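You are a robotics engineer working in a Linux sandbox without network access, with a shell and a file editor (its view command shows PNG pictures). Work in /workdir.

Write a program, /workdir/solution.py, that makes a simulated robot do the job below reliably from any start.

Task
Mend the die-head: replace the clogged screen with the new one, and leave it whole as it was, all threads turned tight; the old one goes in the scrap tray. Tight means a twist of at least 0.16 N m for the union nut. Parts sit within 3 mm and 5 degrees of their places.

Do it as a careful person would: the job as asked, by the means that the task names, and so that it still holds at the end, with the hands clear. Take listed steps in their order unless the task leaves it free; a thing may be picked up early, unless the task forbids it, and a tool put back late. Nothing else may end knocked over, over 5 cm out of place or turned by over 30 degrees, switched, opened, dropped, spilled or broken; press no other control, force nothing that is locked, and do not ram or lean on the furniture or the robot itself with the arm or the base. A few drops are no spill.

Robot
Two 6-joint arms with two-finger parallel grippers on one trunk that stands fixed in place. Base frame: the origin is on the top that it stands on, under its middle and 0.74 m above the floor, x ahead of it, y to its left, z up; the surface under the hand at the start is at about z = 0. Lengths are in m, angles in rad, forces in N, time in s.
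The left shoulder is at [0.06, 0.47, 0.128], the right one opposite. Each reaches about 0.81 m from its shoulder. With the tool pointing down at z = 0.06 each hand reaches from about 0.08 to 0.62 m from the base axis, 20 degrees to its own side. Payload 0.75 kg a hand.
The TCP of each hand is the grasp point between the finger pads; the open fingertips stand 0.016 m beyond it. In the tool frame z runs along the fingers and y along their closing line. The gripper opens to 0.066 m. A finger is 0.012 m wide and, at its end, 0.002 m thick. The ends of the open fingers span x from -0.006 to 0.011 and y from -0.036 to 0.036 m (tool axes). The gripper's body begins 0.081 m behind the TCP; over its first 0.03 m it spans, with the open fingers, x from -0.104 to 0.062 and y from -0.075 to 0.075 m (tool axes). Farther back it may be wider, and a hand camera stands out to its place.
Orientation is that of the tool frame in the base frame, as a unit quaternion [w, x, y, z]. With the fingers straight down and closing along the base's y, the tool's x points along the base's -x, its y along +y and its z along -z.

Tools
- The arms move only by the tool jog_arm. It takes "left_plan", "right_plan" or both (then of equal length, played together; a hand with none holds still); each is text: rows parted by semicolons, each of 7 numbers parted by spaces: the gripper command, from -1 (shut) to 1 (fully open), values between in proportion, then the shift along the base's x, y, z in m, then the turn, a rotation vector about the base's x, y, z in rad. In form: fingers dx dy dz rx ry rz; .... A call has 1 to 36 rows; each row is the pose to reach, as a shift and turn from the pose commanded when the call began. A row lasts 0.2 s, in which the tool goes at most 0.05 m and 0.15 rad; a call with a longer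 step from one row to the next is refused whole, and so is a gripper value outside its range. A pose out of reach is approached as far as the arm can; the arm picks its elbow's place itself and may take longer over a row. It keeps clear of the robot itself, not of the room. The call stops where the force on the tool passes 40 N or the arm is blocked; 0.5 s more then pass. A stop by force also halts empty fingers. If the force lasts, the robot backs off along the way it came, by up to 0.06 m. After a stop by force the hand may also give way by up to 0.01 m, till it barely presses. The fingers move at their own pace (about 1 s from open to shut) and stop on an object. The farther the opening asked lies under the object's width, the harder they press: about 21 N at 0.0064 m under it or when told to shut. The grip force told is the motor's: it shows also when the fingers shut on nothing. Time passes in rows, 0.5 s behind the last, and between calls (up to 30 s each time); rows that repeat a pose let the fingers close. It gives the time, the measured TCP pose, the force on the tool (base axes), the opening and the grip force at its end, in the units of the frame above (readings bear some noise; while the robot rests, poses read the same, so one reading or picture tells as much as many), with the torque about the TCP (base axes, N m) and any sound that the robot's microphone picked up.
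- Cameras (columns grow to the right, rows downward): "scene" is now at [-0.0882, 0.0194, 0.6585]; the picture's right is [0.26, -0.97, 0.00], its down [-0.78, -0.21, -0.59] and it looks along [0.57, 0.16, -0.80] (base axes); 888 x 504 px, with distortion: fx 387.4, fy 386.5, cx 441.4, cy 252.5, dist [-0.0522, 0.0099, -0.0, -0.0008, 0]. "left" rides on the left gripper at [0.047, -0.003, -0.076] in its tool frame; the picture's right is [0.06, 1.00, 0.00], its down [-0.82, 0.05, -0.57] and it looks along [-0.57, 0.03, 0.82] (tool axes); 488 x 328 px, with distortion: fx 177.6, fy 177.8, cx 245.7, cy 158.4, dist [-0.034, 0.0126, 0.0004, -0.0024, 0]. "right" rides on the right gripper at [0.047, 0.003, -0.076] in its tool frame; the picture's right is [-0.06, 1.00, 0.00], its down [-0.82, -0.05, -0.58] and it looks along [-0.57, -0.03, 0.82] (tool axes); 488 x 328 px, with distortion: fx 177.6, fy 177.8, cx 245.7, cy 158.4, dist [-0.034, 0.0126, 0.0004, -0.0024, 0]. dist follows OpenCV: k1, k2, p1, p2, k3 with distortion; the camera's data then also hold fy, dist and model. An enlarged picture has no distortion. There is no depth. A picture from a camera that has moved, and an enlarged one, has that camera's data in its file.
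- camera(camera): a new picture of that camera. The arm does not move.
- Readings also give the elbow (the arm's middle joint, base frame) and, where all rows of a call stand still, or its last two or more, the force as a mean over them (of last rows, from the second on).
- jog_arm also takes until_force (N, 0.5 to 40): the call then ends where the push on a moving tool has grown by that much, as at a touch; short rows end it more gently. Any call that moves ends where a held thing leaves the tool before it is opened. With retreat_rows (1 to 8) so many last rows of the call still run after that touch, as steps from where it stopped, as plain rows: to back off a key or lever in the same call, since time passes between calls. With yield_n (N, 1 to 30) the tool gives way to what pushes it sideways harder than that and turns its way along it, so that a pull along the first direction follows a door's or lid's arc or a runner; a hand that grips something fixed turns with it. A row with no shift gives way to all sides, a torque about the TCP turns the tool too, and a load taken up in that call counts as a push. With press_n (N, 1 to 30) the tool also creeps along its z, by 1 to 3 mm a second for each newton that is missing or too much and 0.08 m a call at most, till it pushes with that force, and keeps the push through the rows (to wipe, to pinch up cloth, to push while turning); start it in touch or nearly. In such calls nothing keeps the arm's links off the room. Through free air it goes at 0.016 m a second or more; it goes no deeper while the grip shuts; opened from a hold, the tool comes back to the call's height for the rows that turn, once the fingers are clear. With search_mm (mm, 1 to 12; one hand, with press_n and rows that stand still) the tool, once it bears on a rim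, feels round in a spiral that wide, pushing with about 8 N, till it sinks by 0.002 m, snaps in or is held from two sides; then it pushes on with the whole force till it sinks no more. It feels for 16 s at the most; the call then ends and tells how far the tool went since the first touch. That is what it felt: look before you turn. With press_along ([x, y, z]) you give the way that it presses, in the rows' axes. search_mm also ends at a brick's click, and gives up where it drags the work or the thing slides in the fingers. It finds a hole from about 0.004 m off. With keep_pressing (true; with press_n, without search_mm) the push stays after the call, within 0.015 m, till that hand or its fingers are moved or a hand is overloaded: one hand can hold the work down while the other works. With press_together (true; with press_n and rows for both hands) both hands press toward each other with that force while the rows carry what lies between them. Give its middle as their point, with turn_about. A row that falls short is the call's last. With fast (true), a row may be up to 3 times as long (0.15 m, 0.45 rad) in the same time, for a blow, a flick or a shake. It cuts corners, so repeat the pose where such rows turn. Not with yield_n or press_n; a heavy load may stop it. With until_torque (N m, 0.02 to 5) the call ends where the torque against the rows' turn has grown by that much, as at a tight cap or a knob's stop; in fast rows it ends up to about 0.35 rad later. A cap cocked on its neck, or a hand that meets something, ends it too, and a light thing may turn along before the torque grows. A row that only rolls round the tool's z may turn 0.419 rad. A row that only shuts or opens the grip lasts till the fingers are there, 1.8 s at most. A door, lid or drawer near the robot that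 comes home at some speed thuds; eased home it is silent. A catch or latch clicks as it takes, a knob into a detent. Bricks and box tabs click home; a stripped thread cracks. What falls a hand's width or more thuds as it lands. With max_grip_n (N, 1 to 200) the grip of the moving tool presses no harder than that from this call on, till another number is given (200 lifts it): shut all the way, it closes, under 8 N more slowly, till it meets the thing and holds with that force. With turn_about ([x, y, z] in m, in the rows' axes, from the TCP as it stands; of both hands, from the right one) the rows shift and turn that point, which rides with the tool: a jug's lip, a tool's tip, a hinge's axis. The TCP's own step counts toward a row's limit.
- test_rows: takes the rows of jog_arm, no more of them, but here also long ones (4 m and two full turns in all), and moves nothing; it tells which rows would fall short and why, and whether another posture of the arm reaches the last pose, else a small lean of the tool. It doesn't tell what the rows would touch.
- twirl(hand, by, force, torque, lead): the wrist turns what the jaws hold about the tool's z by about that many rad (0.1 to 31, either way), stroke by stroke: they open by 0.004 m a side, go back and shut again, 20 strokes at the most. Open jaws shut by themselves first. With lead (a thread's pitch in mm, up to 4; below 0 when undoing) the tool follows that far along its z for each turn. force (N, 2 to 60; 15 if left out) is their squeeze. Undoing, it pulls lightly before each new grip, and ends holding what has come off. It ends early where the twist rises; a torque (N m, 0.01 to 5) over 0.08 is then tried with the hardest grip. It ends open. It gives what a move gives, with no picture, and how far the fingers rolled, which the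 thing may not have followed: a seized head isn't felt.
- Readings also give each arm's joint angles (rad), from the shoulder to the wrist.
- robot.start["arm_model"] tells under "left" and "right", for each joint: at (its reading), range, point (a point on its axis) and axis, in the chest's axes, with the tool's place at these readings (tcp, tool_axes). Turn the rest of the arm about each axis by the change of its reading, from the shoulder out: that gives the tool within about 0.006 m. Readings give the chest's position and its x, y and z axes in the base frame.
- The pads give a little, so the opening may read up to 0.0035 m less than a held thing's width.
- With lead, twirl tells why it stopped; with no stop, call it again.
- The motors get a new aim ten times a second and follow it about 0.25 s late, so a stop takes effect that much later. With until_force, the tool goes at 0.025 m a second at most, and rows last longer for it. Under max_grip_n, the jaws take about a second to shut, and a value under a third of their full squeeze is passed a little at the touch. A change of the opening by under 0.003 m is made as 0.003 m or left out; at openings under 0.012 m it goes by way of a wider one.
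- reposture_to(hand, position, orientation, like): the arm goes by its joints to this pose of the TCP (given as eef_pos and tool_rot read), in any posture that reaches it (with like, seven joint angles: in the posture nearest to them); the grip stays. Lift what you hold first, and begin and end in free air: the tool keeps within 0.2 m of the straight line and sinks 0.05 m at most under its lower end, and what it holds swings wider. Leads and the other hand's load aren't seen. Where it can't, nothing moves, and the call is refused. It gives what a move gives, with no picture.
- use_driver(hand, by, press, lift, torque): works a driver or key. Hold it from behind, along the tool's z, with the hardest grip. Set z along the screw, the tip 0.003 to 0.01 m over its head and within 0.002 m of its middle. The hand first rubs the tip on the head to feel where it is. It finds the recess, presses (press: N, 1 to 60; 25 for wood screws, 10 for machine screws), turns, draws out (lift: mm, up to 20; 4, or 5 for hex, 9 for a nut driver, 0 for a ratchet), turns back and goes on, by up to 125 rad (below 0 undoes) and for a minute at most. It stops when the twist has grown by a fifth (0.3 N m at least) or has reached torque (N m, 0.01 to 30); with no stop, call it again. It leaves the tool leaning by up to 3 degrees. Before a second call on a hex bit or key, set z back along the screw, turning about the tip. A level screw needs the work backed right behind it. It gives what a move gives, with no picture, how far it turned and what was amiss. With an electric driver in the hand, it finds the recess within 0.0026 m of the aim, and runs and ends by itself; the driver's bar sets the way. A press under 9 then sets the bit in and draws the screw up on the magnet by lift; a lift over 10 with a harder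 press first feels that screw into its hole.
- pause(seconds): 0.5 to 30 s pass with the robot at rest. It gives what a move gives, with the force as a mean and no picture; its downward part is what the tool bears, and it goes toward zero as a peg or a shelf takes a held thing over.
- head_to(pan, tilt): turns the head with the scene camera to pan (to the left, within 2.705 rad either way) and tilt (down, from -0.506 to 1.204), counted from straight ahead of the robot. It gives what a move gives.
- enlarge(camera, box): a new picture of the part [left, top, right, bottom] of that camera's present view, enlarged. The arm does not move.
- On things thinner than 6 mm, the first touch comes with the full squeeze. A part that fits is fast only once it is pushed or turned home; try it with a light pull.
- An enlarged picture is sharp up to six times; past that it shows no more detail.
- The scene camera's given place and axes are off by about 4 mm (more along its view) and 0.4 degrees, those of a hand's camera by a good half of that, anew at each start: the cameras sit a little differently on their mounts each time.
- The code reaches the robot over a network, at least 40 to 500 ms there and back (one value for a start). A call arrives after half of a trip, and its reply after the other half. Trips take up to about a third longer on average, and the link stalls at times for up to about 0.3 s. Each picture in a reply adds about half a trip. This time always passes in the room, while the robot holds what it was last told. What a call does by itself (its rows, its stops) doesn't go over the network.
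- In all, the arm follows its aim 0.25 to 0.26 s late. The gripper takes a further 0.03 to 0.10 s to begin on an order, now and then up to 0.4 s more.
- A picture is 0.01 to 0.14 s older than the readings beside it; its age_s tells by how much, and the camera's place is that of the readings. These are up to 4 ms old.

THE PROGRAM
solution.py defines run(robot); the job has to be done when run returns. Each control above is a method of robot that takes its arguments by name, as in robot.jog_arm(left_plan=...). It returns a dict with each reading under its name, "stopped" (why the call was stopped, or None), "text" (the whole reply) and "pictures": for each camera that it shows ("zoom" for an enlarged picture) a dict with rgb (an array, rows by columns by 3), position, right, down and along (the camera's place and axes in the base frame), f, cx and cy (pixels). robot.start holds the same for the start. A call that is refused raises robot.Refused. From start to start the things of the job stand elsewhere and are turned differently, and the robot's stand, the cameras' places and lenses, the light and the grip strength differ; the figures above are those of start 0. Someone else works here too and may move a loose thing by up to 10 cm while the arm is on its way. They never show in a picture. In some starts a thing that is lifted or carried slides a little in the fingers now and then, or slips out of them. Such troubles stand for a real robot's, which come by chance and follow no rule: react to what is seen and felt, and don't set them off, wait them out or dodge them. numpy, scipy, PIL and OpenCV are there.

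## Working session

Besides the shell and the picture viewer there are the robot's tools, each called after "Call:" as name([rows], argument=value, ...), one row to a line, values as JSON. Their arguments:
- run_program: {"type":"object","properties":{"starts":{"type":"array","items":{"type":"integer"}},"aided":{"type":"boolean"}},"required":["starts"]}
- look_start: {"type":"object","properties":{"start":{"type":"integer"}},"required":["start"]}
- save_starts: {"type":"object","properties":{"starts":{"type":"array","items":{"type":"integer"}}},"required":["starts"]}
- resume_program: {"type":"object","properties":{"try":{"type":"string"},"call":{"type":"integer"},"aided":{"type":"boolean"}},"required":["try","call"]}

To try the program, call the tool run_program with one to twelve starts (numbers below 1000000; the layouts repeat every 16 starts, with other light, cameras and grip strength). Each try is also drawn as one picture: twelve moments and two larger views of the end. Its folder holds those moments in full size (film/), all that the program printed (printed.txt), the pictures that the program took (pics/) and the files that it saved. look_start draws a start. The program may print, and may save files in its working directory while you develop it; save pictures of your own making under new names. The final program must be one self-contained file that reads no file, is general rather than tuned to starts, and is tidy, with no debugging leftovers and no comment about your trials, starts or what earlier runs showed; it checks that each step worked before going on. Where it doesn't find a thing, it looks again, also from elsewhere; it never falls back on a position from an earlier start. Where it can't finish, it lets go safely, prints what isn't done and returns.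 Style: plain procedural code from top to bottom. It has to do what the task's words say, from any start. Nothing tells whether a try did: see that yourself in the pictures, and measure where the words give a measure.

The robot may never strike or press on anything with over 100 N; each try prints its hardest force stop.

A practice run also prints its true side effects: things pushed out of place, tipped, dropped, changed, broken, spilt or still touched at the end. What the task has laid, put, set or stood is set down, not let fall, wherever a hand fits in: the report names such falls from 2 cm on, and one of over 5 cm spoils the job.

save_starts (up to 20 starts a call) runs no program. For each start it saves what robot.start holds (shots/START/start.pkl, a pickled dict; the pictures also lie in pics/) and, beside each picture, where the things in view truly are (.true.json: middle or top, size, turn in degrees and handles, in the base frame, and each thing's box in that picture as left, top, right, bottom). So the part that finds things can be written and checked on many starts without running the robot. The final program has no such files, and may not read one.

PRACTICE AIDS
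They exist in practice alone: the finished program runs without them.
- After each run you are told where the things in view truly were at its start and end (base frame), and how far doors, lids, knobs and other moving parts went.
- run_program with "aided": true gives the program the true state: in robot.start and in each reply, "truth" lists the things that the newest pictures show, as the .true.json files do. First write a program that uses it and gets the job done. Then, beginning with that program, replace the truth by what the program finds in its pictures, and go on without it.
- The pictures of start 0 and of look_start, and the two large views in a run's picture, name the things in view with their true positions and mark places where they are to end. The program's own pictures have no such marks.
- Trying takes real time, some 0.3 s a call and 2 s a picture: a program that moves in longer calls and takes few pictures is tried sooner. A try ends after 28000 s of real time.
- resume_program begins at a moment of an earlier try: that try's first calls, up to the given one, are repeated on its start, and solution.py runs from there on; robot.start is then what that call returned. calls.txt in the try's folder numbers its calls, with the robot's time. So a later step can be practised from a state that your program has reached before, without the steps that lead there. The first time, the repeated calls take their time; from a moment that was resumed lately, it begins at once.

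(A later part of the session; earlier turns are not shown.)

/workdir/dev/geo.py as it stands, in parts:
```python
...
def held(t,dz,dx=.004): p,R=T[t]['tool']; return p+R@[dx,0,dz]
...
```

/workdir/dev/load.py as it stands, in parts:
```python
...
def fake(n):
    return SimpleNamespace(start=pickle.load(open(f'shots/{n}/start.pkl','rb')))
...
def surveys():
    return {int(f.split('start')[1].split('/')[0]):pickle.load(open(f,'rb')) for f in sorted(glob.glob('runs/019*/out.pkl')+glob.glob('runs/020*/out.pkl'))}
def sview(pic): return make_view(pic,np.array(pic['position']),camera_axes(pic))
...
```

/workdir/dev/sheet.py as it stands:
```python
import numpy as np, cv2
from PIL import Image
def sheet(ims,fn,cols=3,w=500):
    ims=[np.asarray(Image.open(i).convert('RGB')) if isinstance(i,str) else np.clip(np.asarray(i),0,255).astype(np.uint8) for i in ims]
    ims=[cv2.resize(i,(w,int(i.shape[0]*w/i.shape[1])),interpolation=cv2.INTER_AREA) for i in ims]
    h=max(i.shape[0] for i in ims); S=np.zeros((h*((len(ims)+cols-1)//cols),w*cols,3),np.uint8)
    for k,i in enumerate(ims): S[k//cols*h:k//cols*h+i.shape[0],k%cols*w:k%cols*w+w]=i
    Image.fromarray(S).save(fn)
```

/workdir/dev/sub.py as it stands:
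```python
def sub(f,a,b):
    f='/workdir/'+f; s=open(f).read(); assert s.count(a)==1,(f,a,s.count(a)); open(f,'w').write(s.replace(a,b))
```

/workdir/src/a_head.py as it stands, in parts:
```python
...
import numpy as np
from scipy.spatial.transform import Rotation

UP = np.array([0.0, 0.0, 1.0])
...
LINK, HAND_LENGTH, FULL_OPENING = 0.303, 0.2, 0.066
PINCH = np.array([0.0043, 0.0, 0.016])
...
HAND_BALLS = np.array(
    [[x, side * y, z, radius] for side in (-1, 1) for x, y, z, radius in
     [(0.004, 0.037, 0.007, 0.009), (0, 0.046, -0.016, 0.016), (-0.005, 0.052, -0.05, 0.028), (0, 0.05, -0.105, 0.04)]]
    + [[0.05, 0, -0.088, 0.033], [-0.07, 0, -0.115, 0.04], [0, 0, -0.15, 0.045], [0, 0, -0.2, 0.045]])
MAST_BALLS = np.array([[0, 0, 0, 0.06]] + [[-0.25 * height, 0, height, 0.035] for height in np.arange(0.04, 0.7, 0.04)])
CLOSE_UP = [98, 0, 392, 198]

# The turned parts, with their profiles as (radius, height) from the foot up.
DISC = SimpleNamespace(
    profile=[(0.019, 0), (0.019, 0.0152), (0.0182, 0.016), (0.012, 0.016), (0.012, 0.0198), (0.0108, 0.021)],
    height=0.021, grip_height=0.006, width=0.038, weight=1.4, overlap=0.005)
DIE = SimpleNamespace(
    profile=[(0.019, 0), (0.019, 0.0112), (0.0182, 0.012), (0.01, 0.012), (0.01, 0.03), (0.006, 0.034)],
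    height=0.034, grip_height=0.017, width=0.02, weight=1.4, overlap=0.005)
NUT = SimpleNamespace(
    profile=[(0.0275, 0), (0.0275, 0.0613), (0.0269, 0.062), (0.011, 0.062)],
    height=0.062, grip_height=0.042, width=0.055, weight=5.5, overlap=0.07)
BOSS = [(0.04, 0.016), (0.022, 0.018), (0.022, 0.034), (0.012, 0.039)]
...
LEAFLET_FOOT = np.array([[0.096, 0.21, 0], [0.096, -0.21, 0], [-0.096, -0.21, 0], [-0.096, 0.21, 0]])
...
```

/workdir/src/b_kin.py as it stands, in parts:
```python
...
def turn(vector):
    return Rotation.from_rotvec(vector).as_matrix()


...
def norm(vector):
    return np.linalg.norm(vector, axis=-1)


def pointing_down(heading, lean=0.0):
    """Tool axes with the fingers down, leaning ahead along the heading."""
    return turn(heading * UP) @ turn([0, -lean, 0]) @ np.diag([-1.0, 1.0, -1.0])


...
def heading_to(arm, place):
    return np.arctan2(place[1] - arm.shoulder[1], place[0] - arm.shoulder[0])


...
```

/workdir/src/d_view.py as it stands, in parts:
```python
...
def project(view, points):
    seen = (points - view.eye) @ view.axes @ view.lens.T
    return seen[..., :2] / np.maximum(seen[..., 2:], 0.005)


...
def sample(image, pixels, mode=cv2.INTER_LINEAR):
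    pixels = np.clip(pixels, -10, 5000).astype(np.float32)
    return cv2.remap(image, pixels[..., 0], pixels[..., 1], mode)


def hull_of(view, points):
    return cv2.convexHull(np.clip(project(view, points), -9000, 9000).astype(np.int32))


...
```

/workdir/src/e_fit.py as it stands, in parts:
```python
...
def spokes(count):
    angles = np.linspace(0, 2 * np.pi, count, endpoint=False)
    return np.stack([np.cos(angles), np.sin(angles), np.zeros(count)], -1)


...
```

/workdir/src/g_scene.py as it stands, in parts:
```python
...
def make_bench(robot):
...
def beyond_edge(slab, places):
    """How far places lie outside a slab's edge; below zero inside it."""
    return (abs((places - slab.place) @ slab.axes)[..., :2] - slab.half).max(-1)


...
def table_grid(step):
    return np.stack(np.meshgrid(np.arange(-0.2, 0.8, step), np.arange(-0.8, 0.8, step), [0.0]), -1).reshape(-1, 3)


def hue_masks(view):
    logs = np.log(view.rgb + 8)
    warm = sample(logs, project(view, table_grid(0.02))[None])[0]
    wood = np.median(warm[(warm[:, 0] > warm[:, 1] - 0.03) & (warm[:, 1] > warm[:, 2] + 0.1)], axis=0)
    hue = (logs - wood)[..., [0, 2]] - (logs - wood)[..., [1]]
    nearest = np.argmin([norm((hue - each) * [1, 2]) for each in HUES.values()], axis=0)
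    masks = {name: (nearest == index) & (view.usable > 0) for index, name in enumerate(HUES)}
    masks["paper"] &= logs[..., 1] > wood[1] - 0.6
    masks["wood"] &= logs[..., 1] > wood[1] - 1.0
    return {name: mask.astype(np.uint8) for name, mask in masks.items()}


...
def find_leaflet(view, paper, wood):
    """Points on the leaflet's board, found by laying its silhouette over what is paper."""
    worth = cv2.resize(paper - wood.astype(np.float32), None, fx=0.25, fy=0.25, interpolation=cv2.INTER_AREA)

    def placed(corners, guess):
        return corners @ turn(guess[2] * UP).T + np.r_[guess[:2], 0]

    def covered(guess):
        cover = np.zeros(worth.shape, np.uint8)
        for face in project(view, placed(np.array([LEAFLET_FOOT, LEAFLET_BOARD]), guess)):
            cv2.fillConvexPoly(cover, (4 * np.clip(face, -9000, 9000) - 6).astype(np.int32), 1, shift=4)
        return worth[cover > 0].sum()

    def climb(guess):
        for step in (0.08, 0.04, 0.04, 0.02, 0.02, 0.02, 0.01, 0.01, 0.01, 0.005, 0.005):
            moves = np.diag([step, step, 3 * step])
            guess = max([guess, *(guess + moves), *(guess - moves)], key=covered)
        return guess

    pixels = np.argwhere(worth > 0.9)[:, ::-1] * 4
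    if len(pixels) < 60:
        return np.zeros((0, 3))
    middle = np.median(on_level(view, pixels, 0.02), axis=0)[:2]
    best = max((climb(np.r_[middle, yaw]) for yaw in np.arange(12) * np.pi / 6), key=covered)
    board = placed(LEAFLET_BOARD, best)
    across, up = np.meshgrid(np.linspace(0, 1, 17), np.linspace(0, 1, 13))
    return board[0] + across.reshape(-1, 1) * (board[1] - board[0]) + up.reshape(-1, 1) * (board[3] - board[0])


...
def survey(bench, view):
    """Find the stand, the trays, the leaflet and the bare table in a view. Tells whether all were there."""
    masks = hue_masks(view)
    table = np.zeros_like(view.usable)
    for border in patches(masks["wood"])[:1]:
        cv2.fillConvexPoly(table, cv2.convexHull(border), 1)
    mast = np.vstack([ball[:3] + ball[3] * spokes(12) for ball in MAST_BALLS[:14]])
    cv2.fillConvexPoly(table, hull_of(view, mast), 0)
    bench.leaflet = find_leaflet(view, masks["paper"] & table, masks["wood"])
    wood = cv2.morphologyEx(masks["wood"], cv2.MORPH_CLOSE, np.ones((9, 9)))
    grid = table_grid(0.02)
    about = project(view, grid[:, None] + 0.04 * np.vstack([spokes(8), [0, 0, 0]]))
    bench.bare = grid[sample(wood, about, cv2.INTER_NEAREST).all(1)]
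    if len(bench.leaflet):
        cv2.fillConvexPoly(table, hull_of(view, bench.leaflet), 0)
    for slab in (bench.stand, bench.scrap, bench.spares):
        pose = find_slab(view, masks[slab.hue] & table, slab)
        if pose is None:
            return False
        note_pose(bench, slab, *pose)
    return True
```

```bash
cd /workdir && python - <<'E'
exec(open('/workdir/dev/sub.py').read())
sub('src/a_head.py','''MAST_BALLS = np.array([[0, 0, 0, 0.06]] + [[-0.25 * height, 0, height, 0.035] for height in np.arange(0.04, 0.7, 0.04)])
CLOSE_UP = [98, 0, 392, 198]
''','''CLOSE_UP = [98, 0, 392, 198]
LEANS = np.arange(0, 0.65, 0.1)
MARGIN, HOVER = 0.025, 0.035

# What is in the way is kept as upright posts: x, y, top and radius.
MAST = np.array([[0, 0, 0.02, 0.06]] + [[-0.25 * height, 0, height, 0.03] for height in np.arange(0.04, 0.55, 0.04)])
TABLE = np.array([0, 0, 0.005, 9])
''')
sub('src/a_head.py','from scipy.spatial.transform','from scipy.spatial.distance import cdist\nfrom scipy.spatial.transform')
sub('src/b_kin.py','''def pointing_down(''','''def righting(axis):
    """The rotation vector that stands an axis upright."""
    across = np.cross(axis, UP)
    return across * np.arctan2(norm(across), axis[2]) / (norm(across) + 1e-12)


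def pointing_down(''')
sub('src/g_scene.py','''    mast = np.vstack([ball[:3] + ball[3] * spokes(12) for ball in MAST_BALLS[:14]])
    cv2.fillConvexPoly(table, hull_of(view, mast), 0)
    bench.leaflet = find_leaflet(view, masks["paper"] & table, masks["wood"])
    wood = cv2.morphologyEx(masks["wood"], cv2.MORPH_CLOSE, np.ones((9, 9)))
    grid = table_grid(0.02)
    about = project(view, grid[:, None] + 0.04 * np.vstack([spokes(8), [0, 0, 0]]))
    bench.bare = grid[sample(wood, about, cv2.INTER_NEAREST).all(1)]
    if len(bench.leaflet):
        cv2.fillConvexPoly(table, hull_of(view, bench.leaflet), 0)
''','''    cv2.fillConvexPoly(table, hull_of(view, np.vstack([post[:3] + post[3] * spokes(12) for post in MAST])), 0)
    bench.leaflet = find_leaflet(view, masks["paper"] & table, masks["wood"])
    if len(bench.leaflet):
        cv2.fillConvexPoly(table, hull_of(view, bench.leaflet), 0)
    bare = cv2.morphologyEx((masks["wood"] | masks["paper"]) & table, cv2.MORPH_CLOSE, np.ones((9, 9)))
    grid = table_grid(0.015)
    about = project(view, grid[:, None] + 0.035 * np.vstack([spokes(8), [0, 0, 0]]))
    bench.bare = grid[sample(bare, about, cv2.INTER_NEAREST).all(1)]
''')
sub('src/g_scene.py','''    hue = (logs - wood)[..., [0, 2]] - (logs - wood)[..., [1]]
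''','''    hue = (logs - wood)[..., [0, 2]] - (logs - wood)[..., [1]] * [1, 0.92]
''')
E
python dev/t4.py | sed 's/.*\(\[.0.*leaf\)/\1/' | cut -c1-40
cat > src/h_plan.py <<'E'
# ---------------------------------------------------------------- finding room

def grip_pose(arm, spot, lean=0.0, roll=0.0):
    """The tool's pose with the fingertips at a spot."""
    axes = pointing_down(heading_to(arm, spot) - roll, lean)
    return spot - axes @ PINCH, axes


def carry_pose(arm, foot):
    """The tool's pose with the held part upright and its foot at a place."""
    axes = pointing_down(heading_to(arm, foot))
    axes = turn(righting(axes @ arm.hold[1][:, 2])) @ axes
    return foot - axes @ arm.hold[0], axes


def standing(bench):
    return [part for part in bench.parts if part.place is not None and part not in (bench.left.held, bench.right.held)]


def posts_on(bench):
    parts = [np.r_[part.place + part.shape.height * UP, part.shape.profile[0][0]] for part in standing(bench)]
    boss = [np.r_[bench.stand.place + height * UP, radius] for radius, height in BOSS]
    return np.vstack([MAST, np.pad(bench.leaflet, [(0, 0), (0, 1)]), *boss, *parts])


def room(arm, posts, pose):
    """How far the arm and what it holds are from the posts and from the end of its reach."""
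    place, axes = pose
    wrist = place - HAND_LENGTH * axes[:, 2]
    span = wrist - arm.shoulder
    upward = np.cross(span, np.cross(UP, span))
    elbow = arm.shoulder + span / 2 + upward / norm(upward) * np.sqrt(max(0, LINK ** 2 - span @ span / 4))
    middles = np.vstack([place + HAND_BALLS[:, :3] @ axes.T, np.linspace(elbow, wrist, 9), np.linspace(elbow, arm.shoulder, 6)])
    radii = np.r_[HAND_BALLS[:, 3], 0.055, [0.035] * 14]
    if arm.held:
        foot, upright = arm.hold
        rim = foot + np.vstack([arm.held.shape.profile[0][0] * spokes(8), [0, 0, 0]]) @ upright.T
        middles, radii = np.vstack([middles, place + rim @ axes.T]), np.r_[radii, np.zeros(9)]
    beside, above = cdist(middles[:, :2], posts[:, :2]) - posts[:, 3], middles[:, 2:] - posts[:, 2]
    return min((np.hypot(beside.clip(0), above.clip(0)).min(1) - radii).min(), 2 * LINK - norm(span))


def ease(arm, posts, shape, foot, roll=0.0):
    """For each of the leans, how easily a part is taken or left at a place."""
    posts = posts[norm(posts[:, :2] - foot[:2]) > 0.02]
    heights = (shape.grip_height, max(shape.height + HOVER, shape.grip_height + shape.overlap + 0.015))
    rooms = [[room(arm, posts, grip_pose(arm, foot + height * UP, lean, roll)) for height in heights] for lean in LEANS]
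    return np.min(rooms, axis=1).clip(None, 0.04) - 0.02 * LEANS - 0.005 * abs(roll)


def free_spots(bench, part):
    """Places on the bare table that are clear of everything but this part."""
    spots = bench.bare[norm(bench.bare - bench.stand.place) > 0.15]
    for slab in (bench.stand, bench.scrap, bench.spares):
        spots = spots[beyond_edge(slab, spots) > 0.04]
    for other in standing(bench):
        if other is not part:
            spots = spots[norm((spots - other.place)[:, :2]) > 0.1]
    return spots


def within_reach(arm, spots, farthest):
    reach = norm((spots - arm.shoulder)[:, :2])
    return spots[(reach > 0.2) & (reach < farthest)]


E
cat > dev/t6.py <<'E'
exec(open('dev/load.py').read())
S=surveys(); ims=[]
for n,o in S.items():
    b=make_bench(fake(n)); v=sview(o['scene']); survey(b,v); b.new.place=np.r_[o['truth']['new screen']['centre'][:2],.004]
    t0=time.time(); L,R=b.left,b.right
    nutE=ease(L,posts_on(b),NUT,b.nut.place+.008*UP)
    b.parts=[b.old,b.new]; P=posts_on(b)
    sp=within_reach(L,within_reach(R,free_spots(b,b.new),.72),.72)
    TL=np.array([ease(L,P,DISC,s) for s in sp]); TR=np.array([ease(R,P,DISC,s) for s in sp])
    src=ease(R,P,DISC,b.new.place); dst=ease(L,P,DISC,b.old.place)
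    A=np.minimum(TR,src); B=np.minimum(TL,dst); sc=np.minimum(A.max(1),B.max(1)); k=sc.argmax()
    tr=b.scrap.place+np.array([[x,y,.004] for x in np.linspace(-.045,.045,5) for y in np.linspace(-.065,.065,7)])@b.scrap.axes.T
    C=np.minimum([ease(L,P,DISC,s) for s in tr],dst); D=np.array([ease(R,P,DISC,s) for s in tr])
    print(n,'%.1fs'%(time.time()-t0),len(sp),'nut %.0f %.1f'%(nutE.max()*1e3,LEANS[nutE.argmax()]),'new %.0f %.1f'%(src.max()*1e3,LEANS[src.argmax()]),'hand-over',sp[k][:2]*1e3,'R %.0f %.1f L %.0f %.1f'%(A[k].max()*1e3,LEANS[A[k].argmax()],B[k].max()*1e3,LEANS[B[k].argmax()]),'scrap L %.0f %.1f R %.0f %.1f'%(C.max()*1e3,LEANS[C.max(0).argmax()],D.max()*1e3,LEANS[D.max(0).argmax()]))
    im=np.clip(v.rgb,0,255).astype(np.uint8).copy()
    for u,s in zip(project(v,sp).astype(int),sc): cv2.circle(im,tuple(u.tolist()),1,(0,160,0) if s>.015 else (255,255,0) if s>0 else (255,0,0),-1)
    cv2.circle(im,tuple(project(v,sp[k]).astype(int).tolist()),5,(0,0,255),1)
    ims.append(im[:430,200:700])
sheet(ims[:16],'my/a.png',4,380)
E
python dev/t6.py
```

```text
['0.85', '1.0', '1.0'] leaf 5 new [-13. 
['0.88', '1.0', '1.0'] leaf 6 new [ 1.  
['0.89', '1.0', '1.0'] leaf 8 new [-3.5 
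['0.88', '1.0', '0.96'] leaf 6 new [-9.9
['0.86', '1.0', '1.0'] leaf 7 new [6.2 3
['0.89', '1.0', '1.0'] leaf 7 new [ 1.9 
['0.88', '1.0', '1.0'] leaf 2 new [-5.2 
['0.87', '0.98', '0.79'] leaf 7 new [10.
['0.84', '1.0', '1.0'] leaf 5 new [ 2.  
['0.85', '1.0', '1.0'] leaf 9 new [-5.3 
['0.86', '1.0', '1.0'] leaf 8 new [-1.9 
['0.85', '1.0', '1.0'] leaf 3 new [-7.6 
['0.88', '1.0', '1.0'] leaf 9 new [-4.1 
['0.91', '0.98', '1.0'] leaf None new [-
['0.91', '1.0', '1.0'] leaf 4 new [-3.2 
['0.86', '1.0', '1.0'] leaf 3 new [ 1.1 
['0.89', '1.0', '1.0'] leaf None new [2.
['0.91', '0.98', '1.0'] leaf None new [0
16 3.3s 630 nut 40 0.0 new 38 0.1 hand-over [385.  55.] R 32 0.4 L 38 0.1 scrap L 34 0.3 R 34 0.3
17 3.0s 570 nut 38 0.1 new 36 0.2 hand-over [415. -20.] R 36 0.2 L 34 0.3 scrap L 30 0.5 R 34 0.3
18 3.3s 617 nut 40 0.0 new 40 0.0 hand-over [370. 115.] R 18 0.5 L 33 0.3 scrap L 25 0.6 R 34 0.3
19 4.0s 766 nut 37 0.1 new 34 0.3 hand-over [385.  70.] R 32 0.4 L 34 0.3 scrap L 22 0.6 R 32 0.4
20 3.4s 636 nut 36 0.2 new 36 0.2 hand-over [400.  10.] R 34 0.3 L 34 0.3 scrap L 30 0.5 R 30 0.5
21 3.2s 618 nut 36 0.2 new 38 0.1 hand-over [  55. -125.] R 37 0.1 L 28 0.2 scrap L 30 0.5 R 34 0.3
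22 3.8s 725 nut 40 0.0 new 40 0.0 hand-over [370. -20.] R 37 0.0 L 36 0.2 scrap L 32 0.4 R 36 0.2
23 2.4s 460 nut 40 0.0 new 38 0.1 hand-over [ 40. 130.] R 23 0.2 L 28 0.1 scrap L 30 0.5 R 36 0.2
24 3.2s 593 nut 40 0.0 new 38 0.1 hand-over [  55. -125.] R 37 0.1 L 27 0.2 scrap L 38 0.1 R 34 0.3
25 2.8s 531 nut 40 0.0 new 40 0.0 hand-over [ 25. 145.] R 18 0.3 L 30 0.2 scrap L 38 0.1 R 36 0.2
26 3.9s 742 nut 40 0.0 new 40 0.0 hand-over [340. -20.] R 37 0.1 L 38 0.1 scrap L 34 0.3 R 36 0.2
27 3.1s 590 nut 40 0.0 new 38 0.1 hand-over [370.  25.] R 33 0.3 L 38 0.1 scrap L 36 0.2 R 38 0.1
28 3.1s 580 nut 40 0.0 new 40 0.0 hand-over [415. -80.] R 30 0.2 L 28 0.5 scrap L 36 0.2 R 30 0.5
29 0.8s 117 nut 40 0.0 new 40 0.0 hand-over [160. -65.] R 40 0.0 L 39 0.0 scrap L 40 0.0 R 40 0.0
30 2.8s 499 nut 40 0.0 new 40 0.0 hand-over [ 25. 145.] R 18 0.3 L 29 0.1 scrap L 40 0.0 R 34 0.3
31 3.7s 681 nut 40 0.0 new 40 0.0 hand-over [385. -80.] R 40 0.0 L 22 0.6 scrap L 38 0.1 R 36 0.2
45 0.9s 141 nut 40 0.0 new 40 0.0 hand-over [160. -65.] R 40 0.0 L 39 0.0 scrap L 40 0.0 R 40 0.0
61 0.8s 117 nut 40 0.0 new 40 0.0 hand-over [160. -65.] R 40 0.0 L 39 0.0 scrap L 40 0.0 R 40 0.0
```

View /workdir/my/a.png

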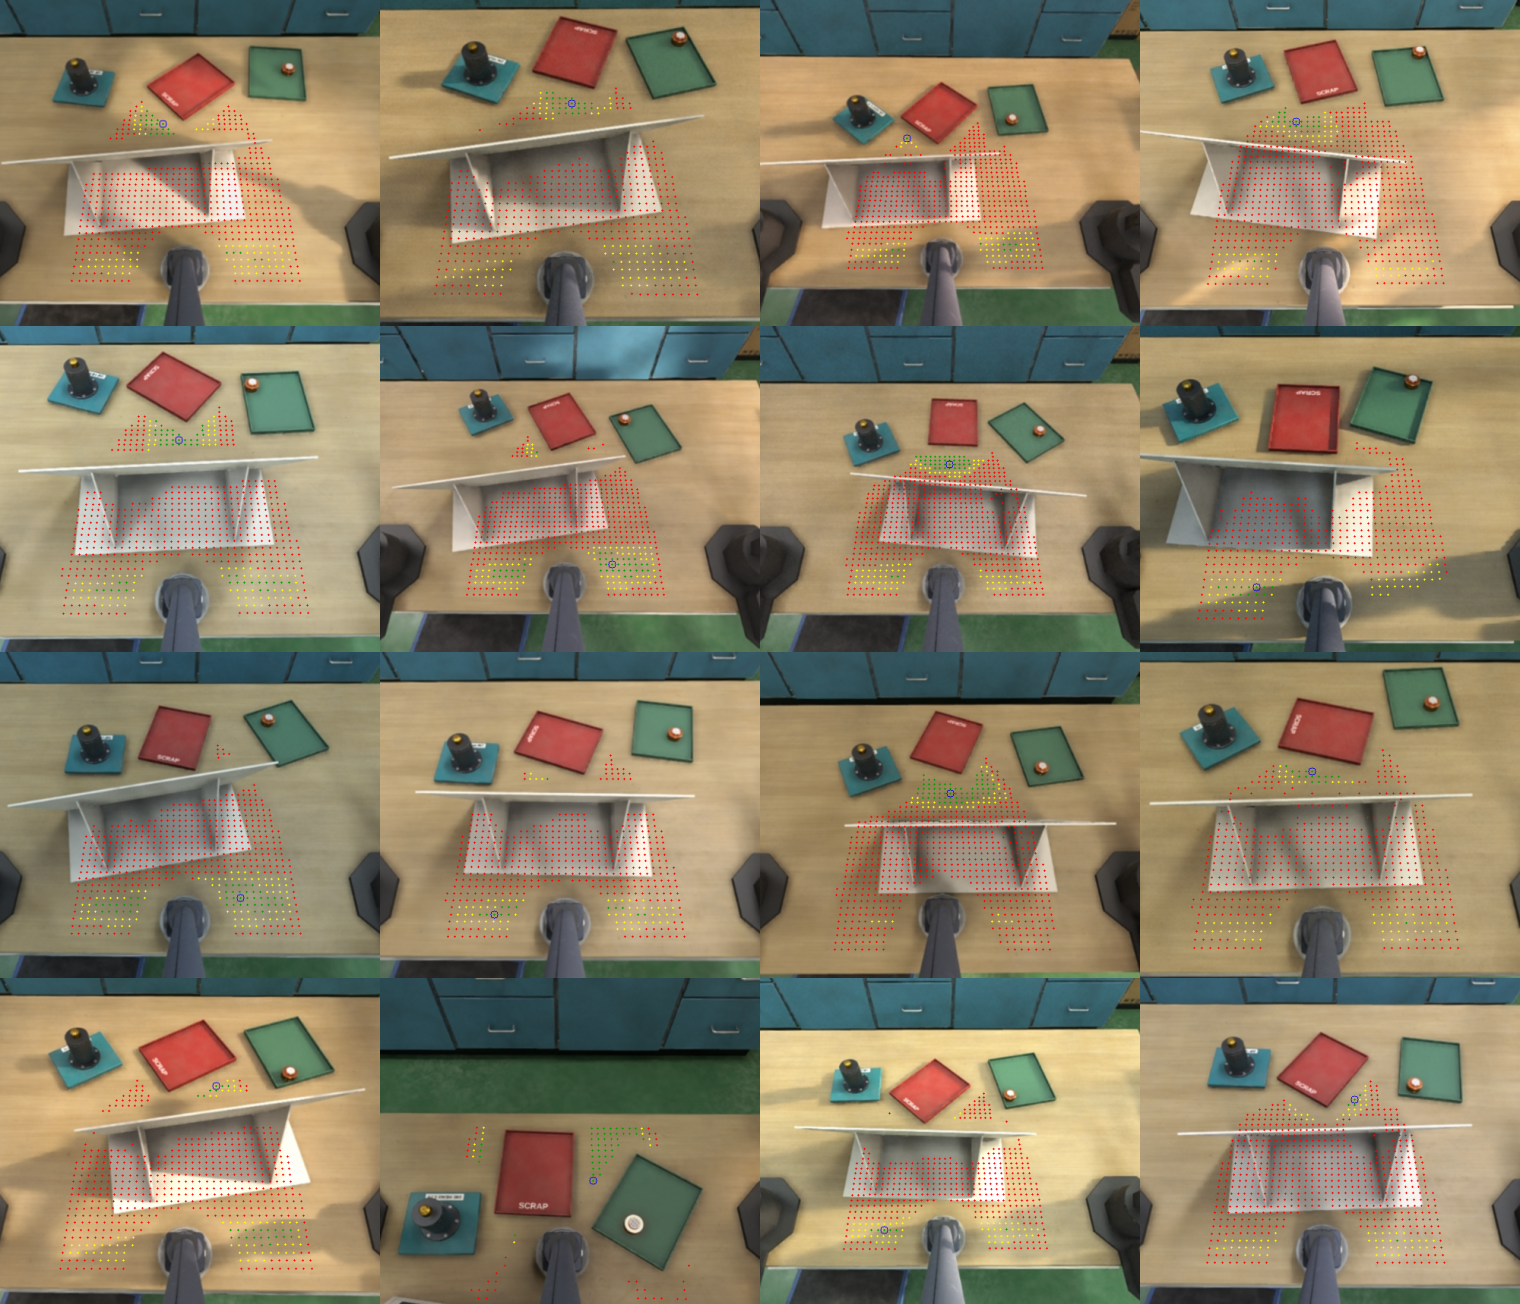

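```bash
cd /workdir && head -12 runs/013_start2/notes.txt | cut -c1-200; grep -m3 truth runs/013_start2/notes.txt | cut -c1-200
python - <<'E'
exec(open('/workdir/dev/sub.py').read())
sub('src/g_scene.py','''    across, up = np.meshgrid(np.linspace(0, 1, 17), np.linspace(0, 1, 13))
    return board[0] + across.reshape(-1, 1) * (board[1] - board[0]) + up.reshape(-1, 1) * (board[3] - board[0])
''','''    points = np.linspace(np.linspace(board[0], board[1], 17), np.linspace(board[3], board[2], 17), 13)
    return np.vstack([*points, placed(LEAFLET_FOOT, best)])
''')
sub('src/g_scene.py',"Points on the leaflet's board, found","Points on the leaflet, found")
E
cat > dev/t6.py <<'E'
exec(open('dev/load.py').read())
S=surveys(); ims=[]; ROLLS=(0,-.4,.4,-.8,.8)
def tray(t): return t.place+np.array([[x,y,.004] for x in np.linspace(-.04,.04,5) for y in np.linspace(-.06,.06,7)])@t.axes.T
def E2(a,P,s): return np.array([ease(a,P,DISC,s,r) for r in ROLLS])
for n,o in S.items():
    b=make_bench(fake(n)); v=sview(o['scene']); survey(b,v); b.new.place=np.r_[o['truth']['new screen']['centre'][:2],.004]
    t0=time.time(); L,R=b.left,b.right; P=posts_on(b); out=[]
    for sp in (free_spots(b,b.new),tray(b.spares),tray(b.scrap)):
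        sp=within_reach(L,within_reach(R,sp,.7),.7); sp=sp[norm(sp-b.new.place)+norm(sp-b.stand.place)<norm(b.new.place-b.stand.place)+.25]
        if not len(sp): out.append('-'); continue
        TL=np.array([E2(L,P,s) for s in sp]); TR=np.array([E2(R,P,s) for s in sp]); src=ease(R,P,DISC,b.new.place)
        A=np.minimum(TR,src); sc=np.minimum(A.max((1,2)),TL.max((1,2))); k=sc.argmax()
        def d(T): i,j=np.unravel_index(T.argmax(),T.shape); return '%.0f l%.1f r%.1f'%(T.max()*1e3,LEANS[j],ROLLS[i])
        out.append('%s R %s L %s'%((sp[k][:2]*1e3).round(),d(A[k]),d(TL[k])))
    print(n,'%.0fs'%(time.time()-t0),' | '.join(out))
E
python dev/t6.py
```

```text
[186] fingers left [-0.6  2.   0.6] 0.94
[187]   slab [437.8 253.5   0. ] rise -0.5 [ 3.8 -1.9  0. ] 0.95
[188]   slab [438.1 253.6   0. ] rise -0.4 [ 3.9 -2.1  0. ] 0.96
[191]   part clogged [396.6 561.4   0.2] 0.75
[192]    settle [-0.2 -2.  -0.4]
[193]   part clogged [396.2 562.3  -0.6] 0.75
[193] pick err [-0.6 -1.1 -1.3]
[194]    settle [ 0.5  1.  -0.5]
[195]    settle [ 1.4 -0.2  1.4]
[196]    settle [-0.5 -0.1 -0.1]
[197]   part clogged [395.9 562.4  -1.2] 0.84
[197] pick err [-0.8  0.  -0.7]
[200]     truth [('clogged screen', [0.394, 0.566, 0.04], 95.0, 0)]
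[203]     truth [('die head stand', [0.439, 0.249, 0.02], 49.0, 0), ('clogged screen', [0.438, 0.25, 0.075], 50.0, 1)]
[205]     truth [('die head stand', [0.439, 0.249, 0.02], 49.0, 0), ('clogged screen', [0.439, 0.249, 0.065], 50.0, 1)]
16 2s [385.  55.] R 32 l0.4 r0.0 L 38 l0.1 r0.0 | - | [464.  11.] R 32 l0.4 r0.0 L 32 l0.4 r0.0
17 2s [415. -20.] R 36 l0.2 r0.0 L 34 l0.3 r0.0 | - | [519. -11.] R 30 l0.5 r0.0 L 28 l0.6 r0.0
18 2s [370. 115.] R 18 l0.5 r0.0 L 33 l0.3 r0.0 | - | [443.  69.] R 28 l0.6 r0.0 L 25 l0.6 r0.4
19 4s [385.  70.] R 32 l0.4 r0.0 L 34 l0.3 r0.0 | - | [489.  33.] R 28 l0.6 r0.0 L 21 l0.6 r0.8
20 3s [400.  10.] R 34 l0.3 r0.0 L 34 l0.3 r0.0 | - | [512.   1.] R 30 l0.5 r0.0 L 30 l0.5 r0.0
21 1s [415.  85.] R 24 l0.6 r-0.4 L 36 l0.2 r0.0 | - | [489.  30.] R 28 l0.6 r0.0 L 28 l0.6 r0.0
22 2s [370. -20.] R 37 l0.0 r0.0 L 36 l0.2 r0.0 | - | [483. -11.] R 32 l0.4 r0.0 L 30 l0.5 r0.0
23 1s [370. -80.] R 36 l0.1 r0.4 L -24 l0.6 r0.0 | - | [421.  87.] R 28 l0.6 r0.0 L 30 l0.5 r0.0
24 1s [445. -95.] R 38 l0.1 r0.0 L -2 l0.6 r0.4 | - | [454.  17.] R 32 l0.4 r0.0 L 34 l0.3 r0.0
25 1s [370.  40.] R 18 l0.3 r0.0 L 33 l0.1 r-0.4 | - | [464.   0.] R 32 l0.4 r0.0 L 32 l0.4 r0.0
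26 4s [340. -20.] R 37 l0.1 r0.0 L 38 l0.1 r0.0 | - | [461.  -9.] R 32 l0.4 r0.0 L 32 l0.4 r0.0
27 2s [370.  25.] R 33 l0.3 r0.0 L 38 l0.1 r0.0 | - | [468.  -4.] R 32 l0.4 r0.0 L 32 l0.4 r0.0
28 2s [415. -80.] R 32 l0.3 r-0.4 L 28 l0.5 r0.0 | - | [488. -46.] R 18 l0.6 r0.0 L 28 l0.6 r0.0
29 3s [160. -65.] R 40 l0.0 r0.0 L 39 l0.0 r0.0 | [  73. -137.] R 40 l0.0 r0.0 L 34 l0.3 r0.0 | [239.  18.] R 40 l0.0 r0.0 L 40 l0.0 r0.0
30 2s [370. -50.] R 40 l0.0 r0.0 L 10 l0.6 r0.4 | - | [415.  27.] R 32 l0.4 r0.0 L 32 l0.4 r0.0
31 2s [385. -80.] R 40 l0.0 r0.0 L 28 l0.5 r0.4 | - | [432. -10.] R 34 l0.3 r0.0 L 34 l0.3 r0.0
45 4s [160. -65.] R 40 l0.0 r0.0 L 39 l0.0 r0.0 | [  79. -138.] R 40 l0.0 r0.0 L 34 l0.3 r0.0 | [245.  21.] R 40 l0.0 r0.0 L 40 l0.0 r0.0
61 3s [160. -65.] R 40 l0.0 r0.0 L 39 l0.0 r0.0 | [  76. -134.] R 40 l0.0 r0.0 L 34 l0.3 r0.0 | [241.  23.] R 40 l0.0 r0.0 L 40 l0.0 r0.0
```

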